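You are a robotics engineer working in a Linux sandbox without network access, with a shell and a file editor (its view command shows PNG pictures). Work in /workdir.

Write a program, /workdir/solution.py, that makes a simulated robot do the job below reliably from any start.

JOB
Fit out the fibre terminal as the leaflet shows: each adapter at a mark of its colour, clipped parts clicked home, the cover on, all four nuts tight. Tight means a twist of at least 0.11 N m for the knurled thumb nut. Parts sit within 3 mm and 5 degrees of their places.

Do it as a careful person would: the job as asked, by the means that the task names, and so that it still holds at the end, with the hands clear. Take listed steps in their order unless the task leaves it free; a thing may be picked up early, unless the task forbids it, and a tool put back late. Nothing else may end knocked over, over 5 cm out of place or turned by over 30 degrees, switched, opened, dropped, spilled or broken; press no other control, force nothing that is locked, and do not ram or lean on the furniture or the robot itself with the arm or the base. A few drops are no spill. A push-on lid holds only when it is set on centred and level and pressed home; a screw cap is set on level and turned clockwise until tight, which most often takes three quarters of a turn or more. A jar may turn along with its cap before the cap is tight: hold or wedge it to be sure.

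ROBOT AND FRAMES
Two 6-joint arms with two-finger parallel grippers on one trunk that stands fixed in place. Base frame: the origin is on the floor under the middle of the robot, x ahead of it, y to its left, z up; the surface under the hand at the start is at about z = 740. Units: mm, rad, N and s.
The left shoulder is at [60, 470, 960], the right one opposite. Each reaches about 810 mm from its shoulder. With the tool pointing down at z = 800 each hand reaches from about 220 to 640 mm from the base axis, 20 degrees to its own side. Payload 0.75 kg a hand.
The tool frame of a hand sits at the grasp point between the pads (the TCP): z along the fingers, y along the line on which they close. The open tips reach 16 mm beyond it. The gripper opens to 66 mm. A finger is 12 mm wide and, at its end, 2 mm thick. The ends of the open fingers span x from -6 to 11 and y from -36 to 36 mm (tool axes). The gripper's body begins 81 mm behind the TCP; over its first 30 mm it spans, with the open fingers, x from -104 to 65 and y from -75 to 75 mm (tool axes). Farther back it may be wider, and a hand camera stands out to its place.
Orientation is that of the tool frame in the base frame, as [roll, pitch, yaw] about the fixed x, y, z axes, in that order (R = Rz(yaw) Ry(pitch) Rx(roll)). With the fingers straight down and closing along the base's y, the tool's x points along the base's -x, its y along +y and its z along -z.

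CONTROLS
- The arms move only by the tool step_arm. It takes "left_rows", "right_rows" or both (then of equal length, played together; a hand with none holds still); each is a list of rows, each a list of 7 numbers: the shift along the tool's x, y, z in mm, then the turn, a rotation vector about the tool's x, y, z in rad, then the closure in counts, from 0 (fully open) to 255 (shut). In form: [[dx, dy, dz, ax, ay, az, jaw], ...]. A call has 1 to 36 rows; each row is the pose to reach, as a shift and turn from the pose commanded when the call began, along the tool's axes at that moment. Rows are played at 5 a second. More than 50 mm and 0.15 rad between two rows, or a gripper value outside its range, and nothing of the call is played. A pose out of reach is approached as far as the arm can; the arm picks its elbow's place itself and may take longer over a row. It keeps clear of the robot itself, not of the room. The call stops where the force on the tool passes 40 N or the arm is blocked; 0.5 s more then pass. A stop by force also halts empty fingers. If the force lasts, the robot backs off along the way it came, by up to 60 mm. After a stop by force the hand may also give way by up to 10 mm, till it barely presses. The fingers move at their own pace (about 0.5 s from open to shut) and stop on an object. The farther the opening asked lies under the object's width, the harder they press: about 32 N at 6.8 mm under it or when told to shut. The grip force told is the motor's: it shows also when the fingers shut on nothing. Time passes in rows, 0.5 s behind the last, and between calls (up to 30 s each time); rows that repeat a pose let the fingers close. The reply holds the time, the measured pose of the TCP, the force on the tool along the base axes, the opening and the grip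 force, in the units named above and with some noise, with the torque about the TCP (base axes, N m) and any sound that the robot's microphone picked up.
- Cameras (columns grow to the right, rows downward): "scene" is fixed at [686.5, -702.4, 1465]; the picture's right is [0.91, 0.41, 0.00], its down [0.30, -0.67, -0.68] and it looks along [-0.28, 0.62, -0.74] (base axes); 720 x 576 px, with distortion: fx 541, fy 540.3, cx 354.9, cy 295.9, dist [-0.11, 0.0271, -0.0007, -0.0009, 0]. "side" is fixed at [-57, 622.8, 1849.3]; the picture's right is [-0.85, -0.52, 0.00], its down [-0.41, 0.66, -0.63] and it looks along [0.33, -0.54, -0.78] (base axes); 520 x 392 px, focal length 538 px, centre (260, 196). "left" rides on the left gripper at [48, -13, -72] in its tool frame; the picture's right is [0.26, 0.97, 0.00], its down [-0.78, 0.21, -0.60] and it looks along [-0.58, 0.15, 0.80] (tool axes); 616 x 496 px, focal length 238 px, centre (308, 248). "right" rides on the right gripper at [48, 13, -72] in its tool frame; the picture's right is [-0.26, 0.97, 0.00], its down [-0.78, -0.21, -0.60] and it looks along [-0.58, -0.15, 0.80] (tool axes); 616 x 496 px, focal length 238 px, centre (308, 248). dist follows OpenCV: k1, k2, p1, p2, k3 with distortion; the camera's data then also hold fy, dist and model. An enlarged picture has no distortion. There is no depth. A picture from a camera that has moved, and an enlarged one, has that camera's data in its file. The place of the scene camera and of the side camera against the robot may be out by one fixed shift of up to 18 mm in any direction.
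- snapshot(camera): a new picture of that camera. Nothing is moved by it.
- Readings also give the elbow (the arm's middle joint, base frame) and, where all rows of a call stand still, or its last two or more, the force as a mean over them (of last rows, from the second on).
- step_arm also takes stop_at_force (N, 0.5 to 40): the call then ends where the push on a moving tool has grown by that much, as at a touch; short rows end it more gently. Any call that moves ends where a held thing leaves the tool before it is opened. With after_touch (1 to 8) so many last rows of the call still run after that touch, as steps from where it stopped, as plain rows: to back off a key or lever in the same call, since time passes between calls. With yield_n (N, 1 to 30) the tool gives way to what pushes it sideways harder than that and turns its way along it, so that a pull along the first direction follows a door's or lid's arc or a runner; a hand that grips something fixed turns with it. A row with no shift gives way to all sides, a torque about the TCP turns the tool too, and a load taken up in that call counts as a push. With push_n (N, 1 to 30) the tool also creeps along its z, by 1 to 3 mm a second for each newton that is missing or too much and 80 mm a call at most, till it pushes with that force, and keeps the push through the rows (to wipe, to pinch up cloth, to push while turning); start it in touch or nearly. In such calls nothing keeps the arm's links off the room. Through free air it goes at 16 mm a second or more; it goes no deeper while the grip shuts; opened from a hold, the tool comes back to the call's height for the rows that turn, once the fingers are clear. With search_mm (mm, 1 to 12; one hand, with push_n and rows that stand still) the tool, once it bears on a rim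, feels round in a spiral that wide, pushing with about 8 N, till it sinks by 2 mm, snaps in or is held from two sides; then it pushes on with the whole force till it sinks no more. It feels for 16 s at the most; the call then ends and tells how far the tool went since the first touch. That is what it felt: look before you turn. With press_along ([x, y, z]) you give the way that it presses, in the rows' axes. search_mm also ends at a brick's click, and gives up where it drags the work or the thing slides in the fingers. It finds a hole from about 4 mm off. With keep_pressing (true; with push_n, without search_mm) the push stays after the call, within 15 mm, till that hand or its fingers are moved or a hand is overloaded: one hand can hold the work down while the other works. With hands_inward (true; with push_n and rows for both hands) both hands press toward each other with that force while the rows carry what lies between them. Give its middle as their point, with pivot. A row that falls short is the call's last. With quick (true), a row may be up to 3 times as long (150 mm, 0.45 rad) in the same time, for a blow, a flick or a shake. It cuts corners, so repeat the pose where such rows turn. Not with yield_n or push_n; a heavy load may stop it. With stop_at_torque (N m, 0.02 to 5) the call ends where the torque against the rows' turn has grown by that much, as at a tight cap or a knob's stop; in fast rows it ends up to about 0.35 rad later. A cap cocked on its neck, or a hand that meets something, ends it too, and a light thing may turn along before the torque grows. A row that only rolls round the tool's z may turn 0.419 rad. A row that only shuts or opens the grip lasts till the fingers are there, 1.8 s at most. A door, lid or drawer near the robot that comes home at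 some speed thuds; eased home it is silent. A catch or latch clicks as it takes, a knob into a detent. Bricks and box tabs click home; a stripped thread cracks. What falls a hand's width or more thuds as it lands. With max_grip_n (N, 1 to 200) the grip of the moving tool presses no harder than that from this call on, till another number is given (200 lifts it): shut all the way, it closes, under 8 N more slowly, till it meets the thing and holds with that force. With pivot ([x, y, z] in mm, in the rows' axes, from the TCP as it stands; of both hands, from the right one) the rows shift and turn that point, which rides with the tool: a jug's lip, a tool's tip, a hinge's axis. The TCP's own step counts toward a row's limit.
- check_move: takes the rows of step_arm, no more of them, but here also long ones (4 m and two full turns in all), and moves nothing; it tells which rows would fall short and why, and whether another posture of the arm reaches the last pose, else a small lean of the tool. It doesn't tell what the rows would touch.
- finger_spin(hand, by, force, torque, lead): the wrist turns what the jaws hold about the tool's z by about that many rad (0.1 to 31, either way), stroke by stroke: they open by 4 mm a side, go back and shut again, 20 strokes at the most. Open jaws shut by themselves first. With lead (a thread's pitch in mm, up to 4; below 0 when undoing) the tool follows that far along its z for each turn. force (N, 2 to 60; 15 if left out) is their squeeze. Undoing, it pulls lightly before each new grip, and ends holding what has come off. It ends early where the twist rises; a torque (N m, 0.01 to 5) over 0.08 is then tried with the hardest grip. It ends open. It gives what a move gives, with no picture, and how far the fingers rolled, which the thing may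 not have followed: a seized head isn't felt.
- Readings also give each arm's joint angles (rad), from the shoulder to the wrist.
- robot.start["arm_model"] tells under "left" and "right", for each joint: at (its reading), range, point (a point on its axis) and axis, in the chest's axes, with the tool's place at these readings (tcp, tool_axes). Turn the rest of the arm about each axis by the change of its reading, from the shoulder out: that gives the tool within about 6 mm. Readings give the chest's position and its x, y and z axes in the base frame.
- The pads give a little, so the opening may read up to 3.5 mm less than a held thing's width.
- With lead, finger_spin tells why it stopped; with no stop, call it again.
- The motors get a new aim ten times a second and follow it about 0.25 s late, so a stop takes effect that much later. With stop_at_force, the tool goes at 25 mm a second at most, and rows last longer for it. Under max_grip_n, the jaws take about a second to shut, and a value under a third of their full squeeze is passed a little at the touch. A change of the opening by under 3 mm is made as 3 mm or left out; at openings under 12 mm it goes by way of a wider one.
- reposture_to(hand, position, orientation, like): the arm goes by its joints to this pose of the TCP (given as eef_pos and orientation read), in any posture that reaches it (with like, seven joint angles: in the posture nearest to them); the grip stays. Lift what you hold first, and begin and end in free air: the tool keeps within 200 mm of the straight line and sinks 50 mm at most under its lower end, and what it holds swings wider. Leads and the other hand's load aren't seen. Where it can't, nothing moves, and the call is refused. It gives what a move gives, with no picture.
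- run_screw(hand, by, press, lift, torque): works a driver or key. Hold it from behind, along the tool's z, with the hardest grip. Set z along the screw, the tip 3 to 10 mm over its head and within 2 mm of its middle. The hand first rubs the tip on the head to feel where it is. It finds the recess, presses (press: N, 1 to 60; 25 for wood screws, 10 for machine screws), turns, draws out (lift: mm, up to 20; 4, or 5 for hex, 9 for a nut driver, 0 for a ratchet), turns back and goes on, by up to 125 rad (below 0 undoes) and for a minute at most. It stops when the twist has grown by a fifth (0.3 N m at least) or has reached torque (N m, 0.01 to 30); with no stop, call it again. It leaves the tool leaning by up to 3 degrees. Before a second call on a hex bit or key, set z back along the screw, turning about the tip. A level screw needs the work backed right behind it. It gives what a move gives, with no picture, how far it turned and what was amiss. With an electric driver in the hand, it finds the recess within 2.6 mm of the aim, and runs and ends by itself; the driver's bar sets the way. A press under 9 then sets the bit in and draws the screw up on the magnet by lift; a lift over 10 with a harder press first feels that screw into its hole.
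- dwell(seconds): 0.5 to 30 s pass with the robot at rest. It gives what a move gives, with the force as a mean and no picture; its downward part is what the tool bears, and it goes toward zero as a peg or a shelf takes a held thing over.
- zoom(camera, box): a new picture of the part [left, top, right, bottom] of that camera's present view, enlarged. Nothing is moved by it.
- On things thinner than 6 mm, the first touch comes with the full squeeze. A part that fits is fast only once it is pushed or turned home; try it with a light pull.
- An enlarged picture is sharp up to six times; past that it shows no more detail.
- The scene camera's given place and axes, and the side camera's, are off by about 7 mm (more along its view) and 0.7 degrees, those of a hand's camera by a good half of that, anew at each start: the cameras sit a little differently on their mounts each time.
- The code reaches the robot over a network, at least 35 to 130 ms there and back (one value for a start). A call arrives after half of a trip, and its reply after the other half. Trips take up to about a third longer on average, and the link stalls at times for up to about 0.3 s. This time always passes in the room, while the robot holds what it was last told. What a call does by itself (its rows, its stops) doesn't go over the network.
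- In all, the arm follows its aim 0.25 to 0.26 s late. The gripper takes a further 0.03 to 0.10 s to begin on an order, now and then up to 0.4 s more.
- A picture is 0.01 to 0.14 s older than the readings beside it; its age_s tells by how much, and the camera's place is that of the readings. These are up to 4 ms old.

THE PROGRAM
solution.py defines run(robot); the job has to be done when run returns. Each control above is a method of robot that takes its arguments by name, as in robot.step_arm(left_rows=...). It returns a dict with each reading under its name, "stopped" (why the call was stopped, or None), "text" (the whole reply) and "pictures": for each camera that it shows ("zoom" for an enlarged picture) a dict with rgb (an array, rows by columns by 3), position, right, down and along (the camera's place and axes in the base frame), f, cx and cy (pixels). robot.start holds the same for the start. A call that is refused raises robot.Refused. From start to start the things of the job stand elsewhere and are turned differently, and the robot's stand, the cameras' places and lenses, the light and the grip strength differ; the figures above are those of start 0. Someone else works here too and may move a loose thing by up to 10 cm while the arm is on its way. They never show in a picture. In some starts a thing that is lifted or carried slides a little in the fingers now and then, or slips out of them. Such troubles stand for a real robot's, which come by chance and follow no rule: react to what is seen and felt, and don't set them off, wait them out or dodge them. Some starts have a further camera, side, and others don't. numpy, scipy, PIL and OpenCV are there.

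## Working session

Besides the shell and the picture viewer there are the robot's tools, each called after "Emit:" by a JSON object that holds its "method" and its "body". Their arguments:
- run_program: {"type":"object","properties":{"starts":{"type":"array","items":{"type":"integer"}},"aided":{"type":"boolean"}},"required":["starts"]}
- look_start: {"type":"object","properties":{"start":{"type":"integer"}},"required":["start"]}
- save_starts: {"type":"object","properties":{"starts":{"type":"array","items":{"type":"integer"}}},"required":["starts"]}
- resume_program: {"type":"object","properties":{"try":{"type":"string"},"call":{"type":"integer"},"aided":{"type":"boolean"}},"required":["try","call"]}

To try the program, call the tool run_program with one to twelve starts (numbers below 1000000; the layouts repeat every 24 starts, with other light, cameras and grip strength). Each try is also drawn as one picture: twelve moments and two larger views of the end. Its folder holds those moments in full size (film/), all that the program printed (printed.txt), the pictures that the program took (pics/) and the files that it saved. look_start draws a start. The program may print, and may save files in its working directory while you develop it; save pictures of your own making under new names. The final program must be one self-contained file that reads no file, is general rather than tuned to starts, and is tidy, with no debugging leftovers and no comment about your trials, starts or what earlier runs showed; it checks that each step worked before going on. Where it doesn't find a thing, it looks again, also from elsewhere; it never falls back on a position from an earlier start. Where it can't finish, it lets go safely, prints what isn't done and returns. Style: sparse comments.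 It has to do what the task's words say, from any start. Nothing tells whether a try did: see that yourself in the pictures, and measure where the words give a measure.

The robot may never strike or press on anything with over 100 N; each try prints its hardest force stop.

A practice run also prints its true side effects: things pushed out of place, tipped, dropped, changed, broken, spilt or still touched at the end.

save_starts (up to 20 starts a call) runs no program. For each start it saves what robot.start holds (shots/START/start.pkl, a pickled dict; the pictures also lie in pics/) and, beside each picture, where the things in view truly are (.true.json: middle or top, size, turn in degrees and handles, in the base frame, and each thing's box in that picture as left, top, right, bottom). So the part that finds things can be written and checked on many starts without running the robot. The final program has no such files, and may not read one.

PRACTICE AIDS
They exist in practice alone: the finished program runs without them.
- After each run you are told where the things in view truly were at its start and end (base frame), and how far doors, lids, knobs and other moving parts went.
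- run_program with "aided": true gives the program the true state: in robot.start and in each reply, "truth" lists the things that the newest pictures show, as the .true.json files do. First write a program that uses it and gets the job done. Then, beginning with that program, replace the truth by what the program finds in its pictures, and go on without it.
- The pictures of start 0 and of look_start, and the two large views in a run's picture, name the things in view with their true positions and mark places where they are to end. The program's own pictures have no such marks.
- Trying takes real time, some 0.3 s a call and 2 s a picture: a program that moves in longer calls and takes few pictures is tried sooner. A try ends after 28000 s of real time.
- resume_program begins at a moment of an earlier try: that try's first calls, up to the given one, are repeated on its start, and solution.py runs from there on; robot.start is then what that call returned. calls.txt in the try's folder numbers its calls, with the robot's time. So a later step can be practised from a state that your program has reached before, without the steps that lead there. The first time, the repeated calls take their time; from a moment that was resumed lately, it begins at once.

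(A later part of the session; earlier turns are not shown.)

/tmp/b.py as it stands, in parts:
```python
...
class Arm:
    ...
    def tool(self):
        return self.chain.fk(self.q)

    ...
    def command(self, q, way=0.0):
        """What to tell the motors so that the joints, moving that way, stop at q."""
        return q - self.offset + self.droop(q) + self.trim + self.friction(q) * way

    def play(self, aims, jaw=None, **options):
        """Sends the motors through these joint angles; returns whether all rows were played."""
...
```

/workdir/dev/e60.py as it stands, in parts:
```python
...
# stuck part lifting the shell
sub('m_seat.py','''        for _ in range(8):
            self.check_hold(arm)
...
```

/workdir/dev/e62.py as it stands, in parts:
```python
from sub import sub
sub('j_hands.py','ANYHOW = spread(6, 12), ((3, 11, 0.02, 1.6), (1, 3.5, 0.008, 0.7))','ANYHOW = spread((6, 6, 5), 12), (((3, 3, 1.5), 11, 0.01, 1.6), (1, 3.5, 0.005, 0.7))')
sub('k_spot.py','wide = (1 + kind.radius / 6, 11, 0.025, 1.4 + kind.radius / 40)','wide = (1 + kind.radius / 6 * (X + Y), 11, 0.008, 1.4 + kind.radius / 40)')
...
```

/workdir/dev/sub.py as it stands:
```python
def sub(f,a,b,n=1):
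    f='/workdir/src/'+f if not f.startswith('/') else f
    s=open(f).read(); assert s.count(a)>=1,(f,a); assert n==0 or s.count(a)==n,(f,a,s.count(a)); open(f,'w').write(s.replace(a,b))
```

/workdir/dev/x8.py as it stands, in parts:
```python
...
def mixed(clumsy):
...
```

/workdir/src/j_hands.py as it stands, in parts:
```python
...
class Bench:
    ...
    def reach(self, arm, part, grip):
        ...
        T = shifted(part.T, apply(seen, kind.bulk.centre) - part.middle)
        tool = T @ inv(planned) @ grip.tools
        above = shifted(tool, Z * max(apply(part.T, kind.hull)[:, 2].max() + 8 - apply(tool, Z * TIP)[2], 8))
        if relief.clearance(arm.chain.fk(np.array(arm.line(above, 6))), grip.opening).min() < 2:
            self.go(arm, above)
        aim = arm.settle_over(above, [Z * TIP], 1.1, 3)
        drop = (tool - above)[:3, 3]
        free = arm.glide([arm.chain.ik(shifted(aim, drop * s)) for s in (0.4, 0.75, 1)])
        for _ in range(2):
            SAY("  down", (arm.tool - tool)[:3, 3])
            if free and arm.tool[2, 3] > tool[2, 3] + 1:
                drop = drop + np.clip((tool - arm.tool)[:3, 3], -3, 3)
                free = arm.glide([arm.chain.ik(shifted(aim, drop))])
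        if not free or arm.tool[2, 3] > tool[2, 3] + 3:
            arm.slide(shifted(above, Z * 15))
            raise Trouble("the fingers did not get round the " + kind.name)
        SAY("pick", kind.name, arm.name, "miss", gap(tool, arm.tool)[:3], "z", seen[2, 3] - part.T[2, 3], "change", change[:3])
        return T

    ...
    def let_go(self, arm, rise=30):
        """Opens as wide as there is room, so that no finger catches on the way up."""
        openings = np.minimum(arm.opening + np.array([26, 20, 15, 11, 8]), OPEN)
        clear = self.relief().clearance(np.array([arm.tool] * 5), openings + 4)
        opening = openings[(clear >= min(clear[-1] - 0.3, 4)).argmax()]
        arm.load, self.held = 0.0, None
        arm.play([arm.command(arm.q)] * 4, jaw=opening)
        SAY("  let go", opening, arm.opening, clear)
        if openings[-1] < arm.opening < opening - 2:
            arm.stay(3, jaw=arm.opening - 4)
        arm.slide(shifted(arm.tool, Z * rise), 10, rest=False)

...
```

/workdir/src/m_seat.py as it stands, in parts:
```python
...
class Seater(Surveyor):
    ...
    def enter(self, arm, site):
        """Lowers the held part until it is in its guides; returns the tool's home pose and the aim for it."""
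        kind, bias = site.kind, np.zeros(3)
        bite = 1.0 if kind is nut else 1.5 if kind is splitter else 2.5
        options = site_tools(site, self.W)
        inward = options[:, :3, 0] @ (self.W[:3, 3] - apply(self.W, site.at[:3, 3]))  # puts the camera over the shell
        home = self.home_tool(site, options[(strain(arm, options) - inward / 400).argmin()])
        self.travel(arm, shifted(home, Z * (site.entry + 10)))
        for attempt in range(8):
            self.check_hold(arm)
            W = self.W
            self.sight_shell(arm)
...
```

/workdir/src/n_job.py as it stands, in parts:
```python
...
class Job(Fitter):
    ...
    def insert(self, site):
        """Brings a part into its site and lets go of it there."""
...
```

```bash
cd /workdir; python3 - <<'E'
import re,glob,collections,numpy as np
d=collections.defaultdict(list)
for f in glob.glob('runs/04[678]_start*/printed.txt'):
    L=open(f).read().split('\n')
    for i,l in enumerate(L):
        m=re.match(r'pick (.*) (left|right) miss \[(.*?)\]',l)
        if m:
            z=float(m.group(3).split()[2]); dn=[float(x.split('[')[1].split(']')[0].split()[2]) for x in L[i-2:i] if 'down' in x]
            d[m.group(1)].append([z]+dn if len(dn)==2 else [z,0,0])
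for k,v in d.items():
    v=np.array(v); print(k,len(v),'mean %.2f sd %.2f'%(v[:,0].mean(),v[:,0].std()),'>2.5: %d'%(v[:,0]>2.5).sum(),'deep ones',v[v[:,0]>2.5].round(1).tolist()[:6])
E
for n in "83 154" "83 426" "91 449"; do set -- $n; echo "--- $1"; sed -n "$(($2-14)),$(($2+6))p" runs/047_start$1/printed.txt | grep -v "dry\|down"| cut -c1-130; done
```

```text
shell 24 mean 0.55 sd 1.01 >2.5: 0 deep ones []
spool 92 mean 0.71 sd 0.97 >2.5: 3 deep ones [[4.3, -4.3, -4.3], [2.6, -2.6, -2.6], [2.9, 3.1, -3.5]]
splitter 92 mean 0.39 sd 0.95 >2.5: 2 deep ones [[4.1, -4.1, -4.1], [4.2, -4.2, -4.2]]
blue adapter 83 mean 0.46 sd 0.77 >2.5: 1 deep ones [[3.0, 1.5, -3.0]]
green adapter 94 mean 0.47 sd 0.88 >2.5: 2 deep ones [[2.5, 1.5, -2.5], [2.6, 1.6, 1.5]]
grommet 137 mean 0.37 sd 0.82 >2.5: 2 deep ones [[2.8, -2.8, -2.8], [2.6, -2.6, -2.6]]
clamp 32 mean 0.44 sd 0.84 >2.5: 0 deep ones []
nut 143 mean 0.88 sd 1.10 >2.5: 11 deep ones [[3.2, -3.2, -3.2], [3.1, -3.1, -3.1], [3.4, -3.4, -3.4], [2.6, -2.6, -2.6], [3.3, 5.4, -4.0], [5.3, -5.3, -5.3]]
deck 36 mean 0.68 sd 0.95 >2.5: 1 deep ones [[3.0, 2.0, -3.0]]
holder 86 mean 0.60 sd 1.04 >2.5: 4 deep ones [[2.7, -2.8, -2.8], [2.8, 1.6, 3.3], [3.8, -3.8, -3.8], [4.4, -4.5, -4.5]]
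cover 18 mean 0.13 sd 0.67 >2.5: 0 deep ones []
--- 83
  tap [-0.13  1.41  5.33] entry 5.80 [-2.8 -2.5  8.8] []
  tap2 [-0.33  1.    4.86]
  shell 0.90 630 [-0.18 -0.11 -0.11 -0.05  0.    0.02]
  held 0.75 0.74 [ 0.02  0.07  0.13  0.28 -0.31  0.15] [-0.03  0.13  0.49  0.3  -0.41  0.15]
  tap [-0.05 -0.16  2.75] entry 5.80 [-4.8 -3.   2.3] []
   F 4 [0.02 0.44 2.04] [-3.7 -2.6  9.4] []
   rock [-0.3   0.48  1.65] [-2.8 -1.4 12.7] []
   F 8 [-0.38  0.45  1.66] [ 2.4  0.9 15.5] []
  [211 step_arm] ['heard: snap']
   F 12 [-0.29  0.22  0.68] [-2.7 -2.5 18.4] ['heard: snap']
  [212 step_arm] ['stopped in row 2 (right hand): the force on the tool passed its limit at 40 N (the readings are from after the 
  let go 36.90 25.50 [8.3  8.34 8.37 8.4  8.42]
  shell 0.84 789 [ 0.28 -2.14  0.15  0.03  0.06 -0.74]
=== site 3 blue adapter call 216 t 505.00 real 588.47 cpu 84.28 rss 289
--- 83
  shell 0.78 813 [ 0.51 -0.27  0.18  0.04 -0.01 -0.04]
  held 0.75 0.76 [ 0.52  0.17 -0.34  0.43 -0.07  0.13] [ 0.84  0.15 -1.18  1.28  0.93  1.01]
  tap [-0.82  0.01 12.95] entry 14.90 [-4.9 -5.1  7.3] []
  tap2 [-0.64  0.84  7.61]
   F 4 [-0.68  0.52  1.12] [4.3 4.7 5.6] []
   F 4 [-0.62  0.11  1.14] [-2.6 -2.2 11.7] []
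   F 8 [-0.52 -0.02  1.02] [-8.  -7.9 15.4] []
  [548 step_arm] ['heard: snap']
   F 12 [-0.36  0.48 -0.  ] [-1.3 -3.6 19.3] ['heard: snap']
  [549 step_arm] ['stopped in row 2 (right hand): the force on the tool passed its limit at 40 N (the readings are from after the 
  let go 25.10 25.30 [0.2  2.5  5.7  7.72 7.71]
  shell 0.78 973 [-0.33 -0.17  0.   -0.05  0.12  0.02]
=== site 11 clamp call 552 t 1151.30 real 1159.97 cpu 117.66 rss 289
carry clamp 1 0.00 [308. -40.]
--- 91
  shell 0.79 1033 [ 0.11 -0.18 -0.08  0.02  0.01 -0.01]
  held 0.87 0.88 [-0.05 -0.   -0.1   0.15 -0.07 -0.13] [-0.09 -0.02 -0.23  0.18 -0.13 -0.07]
  tap [-0.92  0.82  9.51] entry 14.90 [-3.8  4.   3.3] []
   F 4 [-1.    0.59  2.19] [ 4.4 -4.3  3. ] []
   F 4 [-0.71  0.69  0.56] [ 0.5 -0.6  8.7] []
   F 4 [-0.57  0.62  0.44] [-4.1  3.1  9.9] []
   F 8 [-0.25  0.59  0.17] [-4.3  3.2 15.9] []
  [601 step_arm] ['heard: snap']
   F 12 [-0.56  0.36 -1.07] [-6.9  7.3 18.2] ['heard: snap']
  [602 step_arm] ['stopped in row 2 (left hand): the force on the tool passed its limit at 40 N (the readings are from after the s
  let go 25.10 25.10 [-1.12  1.18  6.65  6.62  6.59]
  shell 0.83 1218 [ 0.12  0.06  0.11 -0.05  0.04 -0.03]
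=== site 11 clamp call 605 t 1198.20 real 1285.74 cpu 120.52 rss 313
```

```bash
cd /workdir/dev; python3 - <<'E'
from sub import sub
sub('j_hands.py','            if free and arm.tool[2, 3] > tool[2, 3] + 1:\n','            if free and not -2.7 < arm.tool[2, 3] - tool[2, 3] < 1:\n')
sub('j_hands.py','''        arm.play([arm.command(arm.q)] * 4, jaw=opening)
''','''        for _ in range(2):
            if arm.opening < openings[-1] - 3:
                arm.play([arm.command(arm.q)] * 4, jaw=opening)
''')
E
cd ..; sed -n '/=== site 0 /,/=== site 2 /p' runs/047_start89/printed.txt | grep -v "dry\|down" | cut -c1-120 | head -90; sed -n '/=== site 15 /,/=== site 17 /p' runs/047_start83/printed.txt | grep -v "dry\|down" | cut -c1-120 | head -70
```

```text
=== site 0 spool call 153 t 393.20 real 574.57 cpu 112.19 rss 304
carry spool 1 0.00 [272.  -4.]
pick spool left miss [-0.17 -0.07  1.21] z 0.00 change [ 0.2  -2.51  0.  ]
  opening 37.80 38.80
  let go 63.80 63.80 [10.26 10.26 10.27 10.28 10.28]
pick spool right miss [0.69 0.68 0.49] z 1.45 change [-1.56  2.45  0.  ]
  opening 37.60 38.80
  shell 0.87 628 [-0.36  0.38  0.29 -0.12 -0.11  0.09]
  held 0.89 0.88 [-0.43  0.1  -0.13 -0.15  0.58 -0.  ] [-0.49  0.14 -0.19 -0.13  0.81 -0.02]
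  tap [ 0.05 -0.36 12.17] entry 14.30 [0.4 2.5 5.3] []
  tap2 [-0.06  1.04  8.65]
   F 4 [0.06 3.06 2.43] [-2.5 -3.2  2.7] []
   F 4 [0.06 2.51 1.49] [-4.8 -5.  10.9] []
   F 4 [0.08 2.38 1.43] [-4.8 -7.1 11.6] []
   F 8 [0.08 2.33 1.39] [-3.4 -3.7 15.3] []
   F 12 [0.01 2.21 0.58] [ 0.1 -0.7 20. ] []
   F 12 [-0.13  2.3  -0.61] [-2.1 -1.5 18.5] []
   F 12 [ 0.05  2.06 -2.5 ] [ 1.   1.2 15.2] []
   F 12 [-0.08  2.37 -3.49] [-0.7  0.3 17.6] []
   F 12 [ 0.3   2.87 -9.96] [-4.8 -4.2 11.3] []
   F 16 [ 0.31  2.73 -9.93] [-4.1 -3.5 25.7] []
   F 20 [ 0.39  2.74 -9.86] [-0.5  0.3 28.9] []
   F 24 [ 0.4   2.75 -9.87] [-5.7 -7.3 30.7] []
  shell 0.81 638 [-0.17 -1.53  0.03 -0.1  -0.02  0.62]
  held 0.31 0.76 [-1.74  4.45  0.25  1.56  0.91 -0.02] [-0.52  0.58 11.45  0.1   0.22 -0.2 ]
  tap [ 0.15  0.77 10.22] entry 14.30 [-1.1 -1.7  2.4] []
   F 4 [-0.23  1.45  5.34] [-1.7 -1.   3.2] []
   F 4 [-0.07  1.4   1.29] [-0.9 -1.2  5.1] []
   F 4 [-0.54  0.79  1.18] [-2.6 -4.9 11.9] []
   F 8 [-0.45  0.83  1.25] [ 2.   1.2 15.6] []
   F 12 [-0.47  0.84  1.31] [ 0.6  2.3 16.9] []
   rock [-0.24  0.94  1.28] [-3.7 -3.4 19.6] []
   F 16 [-0.27  0.81  1.24] [-1.2 -1.8 26.2] []
   F 20 [-0.33  0.99  1.3 ] [ 1.1  2.  29.2] []
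   F 24 [-0.33  0.95  1.26] [-0.3 -0.1 32.5] []
  shell 0.86 582 [-0.14 -0.66 -0.    0.03 -0.05  0.29]
  held 0.85 0.85 [ 0.07  0.01  0.14  0.09 -0.1  -0.  ] [ 0.08  0.01  0.15  0.09 -0.11 -0.  ]
  tap [0.1  0.56 8.63] entry 14.30 [-1.4 -1.8  4. ] []
   F 4 [0.04 1.03 3.39] [0.6 1.6 3.9] []
   F 4 [-0.06  0.71  1.54] [ 0.  -0.3  8.7] []
   F 4 [0.01 0.66 1.55] [-1.8 -3.  10.5] []
   F 8 [0.02 0.66 1.55] [-4.4 -7.1 14. ] []
   F 12 [0.01 0.71 1.59] [-4.8 -6.1 18.5] []
   rock [-0.    0.64  1.54] [-3.2 -3.8 19.8] []
   F 16 [0.07 0.58 1.63] [-3.1 -3.7 23.5] []
   F 20 [0.01 0.61 1.62] [-0.7 -1.6 27.2] []
   F 24 [0.01 0.51 1.6 ] [ 2.5  3.3 31.3] []
Trying again: the spool does not go home
  at call 230
  let go 60.10 60.10 [12.35 12.36 12.36 12.37 12.38]
pick spool right miss [-0.16 -0.39 -0.15] z 1.59 change [-0.69  0.2   0.  ]
  opening 36.90 38.80
  shell 0.87 640 [-0.07 -0.66 -0.1   0.09  0.05  0.35]
  held 0.90 0.88 [-0.16 -0.25 -0.08 -0.13  0.56  0.  ] [-0.21 -0.23 -0.12 -0.14  0.76 -0.01]
  tap [0.04 1.17 7.54] entry 14.30 [-5.2 -6.5  3. ] []
   F 4 [-0.3   1.38  1.69] [-5. -6.  5.] []
   F 4 [-0.2   0.98  1.42] [-5.8 -7.2 12.6] []
   F 8 [-0.13  0.94  1.34] [-5.  -4.2 18.2] []
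  [252 step_arm] ['heard: snap']
   F 12 [-0.16  1.05 -0.56] [ 0.6 -0.7 19.8] ['heard: snap']
  let go 62.90 62.90 [9.84 9.85 9.85 9.85 9.85]
  shell 0.85 778 [ 0.26 -0.23  0.1  -0.06 -0.04  0.1 ]
=== site 1 spool call 255 t 571.50 real 752.27 cpu 119.43 rss 304
carry spool 1 0.00 [272.  -4.]
pick spool left miss [ 0.43 -0.48  1.14] z 0.09 change [-0.98 -3.43  0.  ]
  opening 37.40 38.80
  let go 63.40 63.40 [9.34 9.34 9.35 9.35 9.35]
pick spool right miss [-1.84 -1.4   0.09] z 1.43 change [-0.21  1.1   0.  ]
  opening 37.80 38.80
  shell 0.85 767 [-0.14 -0.21 -0.14  0.04  0.06  0.01]
  held 0.87 0.86 [-0.15  0.14  0.37  0.39  0.15 -0.  ] [-0.31  0.47  0.1   1.08  0.67 -0.  ]
  tap [-0.11  0.95  8.94] entry 14.30 [-0.3 -0.5  3.8] []
   F 4 [-0.42  1.24  3.44] [2.1 2.  3.1] []
   F 4 [-0.08  1.09  1.33] [-1.7 -1.4  9.4] []
   F 4 [0.02 0.91 1.37] [-6.1 -6.9 11.5] []
   F 8 [0.04 0.82 1.25] [-2.9 -3.2 13.1] []
  [288 step_arm] ['heard: snap']
   F 12 [-0.14  0.82  0.05] [-1.9 -3.2 18.1] ['heard: snap']
  let go 63.80 63.80 [9.7  9.71 9.73 9.74 9.75]
  shell 0.85 996 [-0.19  0.06 -0.17 -0.03  0.03 -0.01]
=== site 2 splitter call 291 t 648.70 real 827.06 cpu 122.69 rss 304
=== site 15 holder call 855 t 1658.20 real 1725.68 cpu 137.80 rss 289
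carry holder 1 0.00 [308. -28.]
pick holder left miss [ 0.07 -0.53  0.37] z -0.67 change [-0.13  0.38  0.  ]
  opening 21.20 22.00
  let go 47.20 47.20 [10.13 10.13 10.13 10.13 10.13]
pick holder right miss [-0.8  -0.01 -0.05] z -0.75 change [ 2.44 -2.01  0.  ]
  opening 21.20 22.00
  shell 0.79 1259 [ 0.02  0.01  0.   -0.15 -0.05  0.03]
  held 0.93 0.93 [ 0.45  0.07  0.14  0.25 -0.86 -0.16] [ 0.56  0.07  0.09  0.29 -1.45 -0.05]
  tap [-0.67  0.34  2.82] entry 4.80 [-4.7 -3.   7.3] []
  tap2 [-0.65  0.35  2.74]
  shell 0.78 1271 [-0.01 -0.44 -0.04  0.22  0.03 -0.08]
  held 0.94 0.93 [ 0.03  0.03  0.05  0.1  -0.34  0.05] [ 0.09  0.   -0.01  0.04 -0.61  0.13]
  tap [-0.7   1.17  3.94] entry 4.80 [-0.2  0.4  7.8] []
  tap2 [-0.78  0.77  2.51]
  shell 0.77 1284 [ 0.16  0.03 -0.07  0.16  0.03 -0.04]
  held 0.94 0.94 [ 0.02 -0.01  0.   -0.06 -0.11  0.  ] [ 0.07 -0.05 -0.07 -0.13 -0.27  0.06]
  tap [-0.1   0.81  2.65] entry 4.80 [-2.6 -1.9  5.9] []
  tap2 [-0.2   0.86  2.58]
  shell 0.77 1272 [-0.13 -0.1   0.19 -0.06 -0.08  0.06]
  held 0.94 0.93 [-0.01  0.03  0.03  0.09 -0.05 -0.  ] [ 0.03 -0.   -0.03  0.02 -0.16  0.06]
  tap [-0.61 -0.03  2.51] entry 4.80 [-5.5 -4.2  5.6] []
  tap2 [-0.6   0.45  2.33]
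  shell 0.78 1276 [ 0.27  0.06  0.07 -0.12  0.13 -0.06]
  held 0.94 0.94 [ 0.    0.    0.    0.01 -0.03  0.02] [ 0.04 -0.03 -0.07 -0.06 -0.12  0.08]
  tap [0.19 0.65 2.41] entry 4.80 [0.9 1.5 4.9] []
  tap2 [0.23 0.48 2.43]
  shell 0.77 1260 [-0.38  0.04 -0.03  0.03 -0.11  0.05]
  held 0.94 0.94 [ 0.   -0.02  0.   -0.07 -0.02  0.  ] [ 0.04 -0.05 -0.07 -0.16 -0.12  0.06]
  tap [-0.76  0.53  2.77] entry 4.80 [2.4 1.7 2.8] []
  tap2 [-0.81  0.44  2.5 ]
  shell 0.77 1273 [ 0.    0.09  0.04  0.17  0.09 -0.09]
  held 0.94 0.94 [ 0.    0.02  0.    0.08  0.01 -0.01] [ 0.04 -0.02 -0.08  0.01 -0.08  0.05]
  tap [0.15 0.78 2.38] entry 4.80 [ 0.2 -0.2  4.1] []
  tap2 [0.1  0.71 2.37]
  shell 0.76 1267 [ 0.1  -0.29 -0.08 -0.14 -0.11  0.1 ]
  held 0.94 0.94 [-0.01  0.01  0.03  0.    0.03 -0.02] [ 0.03 -0.04 -0.06 -0.09 -0.06  0.06]
  tap [0.15 0.68 2.62] entry 4.80 [1.2 0.7 5.4] []
  tap2 [0.16 0.68 2.62]
Trying again: the holder does not go in
  at call 936
  let go 47.20 47.20 [8.93 8.94 8.94 8.95 8.95]
pick holder right miss [0.89 0.89 1.64] z -0.20 change [ 0.11 -1.64 -0.  ]
  opening 21.20 22.00
  shell 0.79 1274 [ 0.01  0.39 -0.07 -0.03 -0.   -0.01]
  held 0.91 0.92 [ 0.42 -0.05  0.4   0.05 -0.74  0.11] [ 0.26  0.16  0.82  0.65 -1.07  0.15]
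  tap [-0.49  1.13  3.23] entry 4.80 [-1.9 -1.8  7.1] []
  tap2 [-0.44  1.01  3.04]
  shell 0.80 1266 [ 0.08 -0.04  0.01  0.01  0.05  0.  ]
  held 0.93 0.93 [-0.1   0.14  0.27  0.42 -0.19 -0.02] [-0.18  0.2   0.47  0.55 -0.24 -0.01]
  tap [-0.29  0.3   2.37] entry 4.80 [-3.8 -2.4  5.2] []
  tap2 [-0.34  0.59  2.21]
   F 4 [-0.39  0.52  2.2 ] [-0.2  0.9 10.9] []
   rock [-1.17  0.79  2.1 ] [ 4.1  4.4 11.7] []
   F 8 [-1.17  0.75  2.13] [ 1.2  0.4 14.8] []
  [967 step_arm] ['heard: snap']
   F 12 [-0.91  0.68  1.52] [-1.2 -1.1 17.2] ['heard: snap']
  let go 32.20 32.20 [1.02 1.02 3.32 6.38 7.73]
  shell 0.78 1348 [-0.15 -0.18  0.02  0.17  0.04 -0.05]
=== site 16 holder call 970 t 1860.70 real 1937.52 cpu 149.89 rss 289
carry holder 1 0.00 [284. -16.]
pick holder left miss [ 0.44 -0.57 -0.27] z -0.53 change [-1.55  0.52  0.  ]
  opening 21.20 22.00
  let go 47.20 47.20 [9.61 9.63 9.64 9.65 9.66]
pick holder right miss [0.88 1.64 1.81] z -0.73 change [ 1.19 -1.99  0.  ]
  opening 21.20 22.00
  shell 0.77 1301 [ 0.23  0.51  0.16  0.19 -0.11  0.09]
  held 0.94 0.93 [ 0.57 -0.18  0.58 -0.17 -0.64  0.04] [ 0.44 -0.11  0.94 -0.12 -0.88  0.07]
  tap [-0.59 -0.52  1.23] entry 4.80 [-5.7 -4.4  3.3] []
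   F 4 [-0.79  0.17  0.96] [ 0.1 -1.3 11.8] []
```

```bash
cd /workdir/dev; python3 - <<'E'
from sub import sub
sub('m_seat.py','1.5 if kind is splitter else 2.5','1.5 if kind in (splitter, holder) else 2.5')
E
cp -r ../src ../bak/src_ctx15b
cat > ../solution.py <<'E'
import sys; sys.path.insert(0,'/workdir/dev')
from x8 import mixed
run=mixed({k:None for k in range(9)})
E
```

```text
(no output)
```

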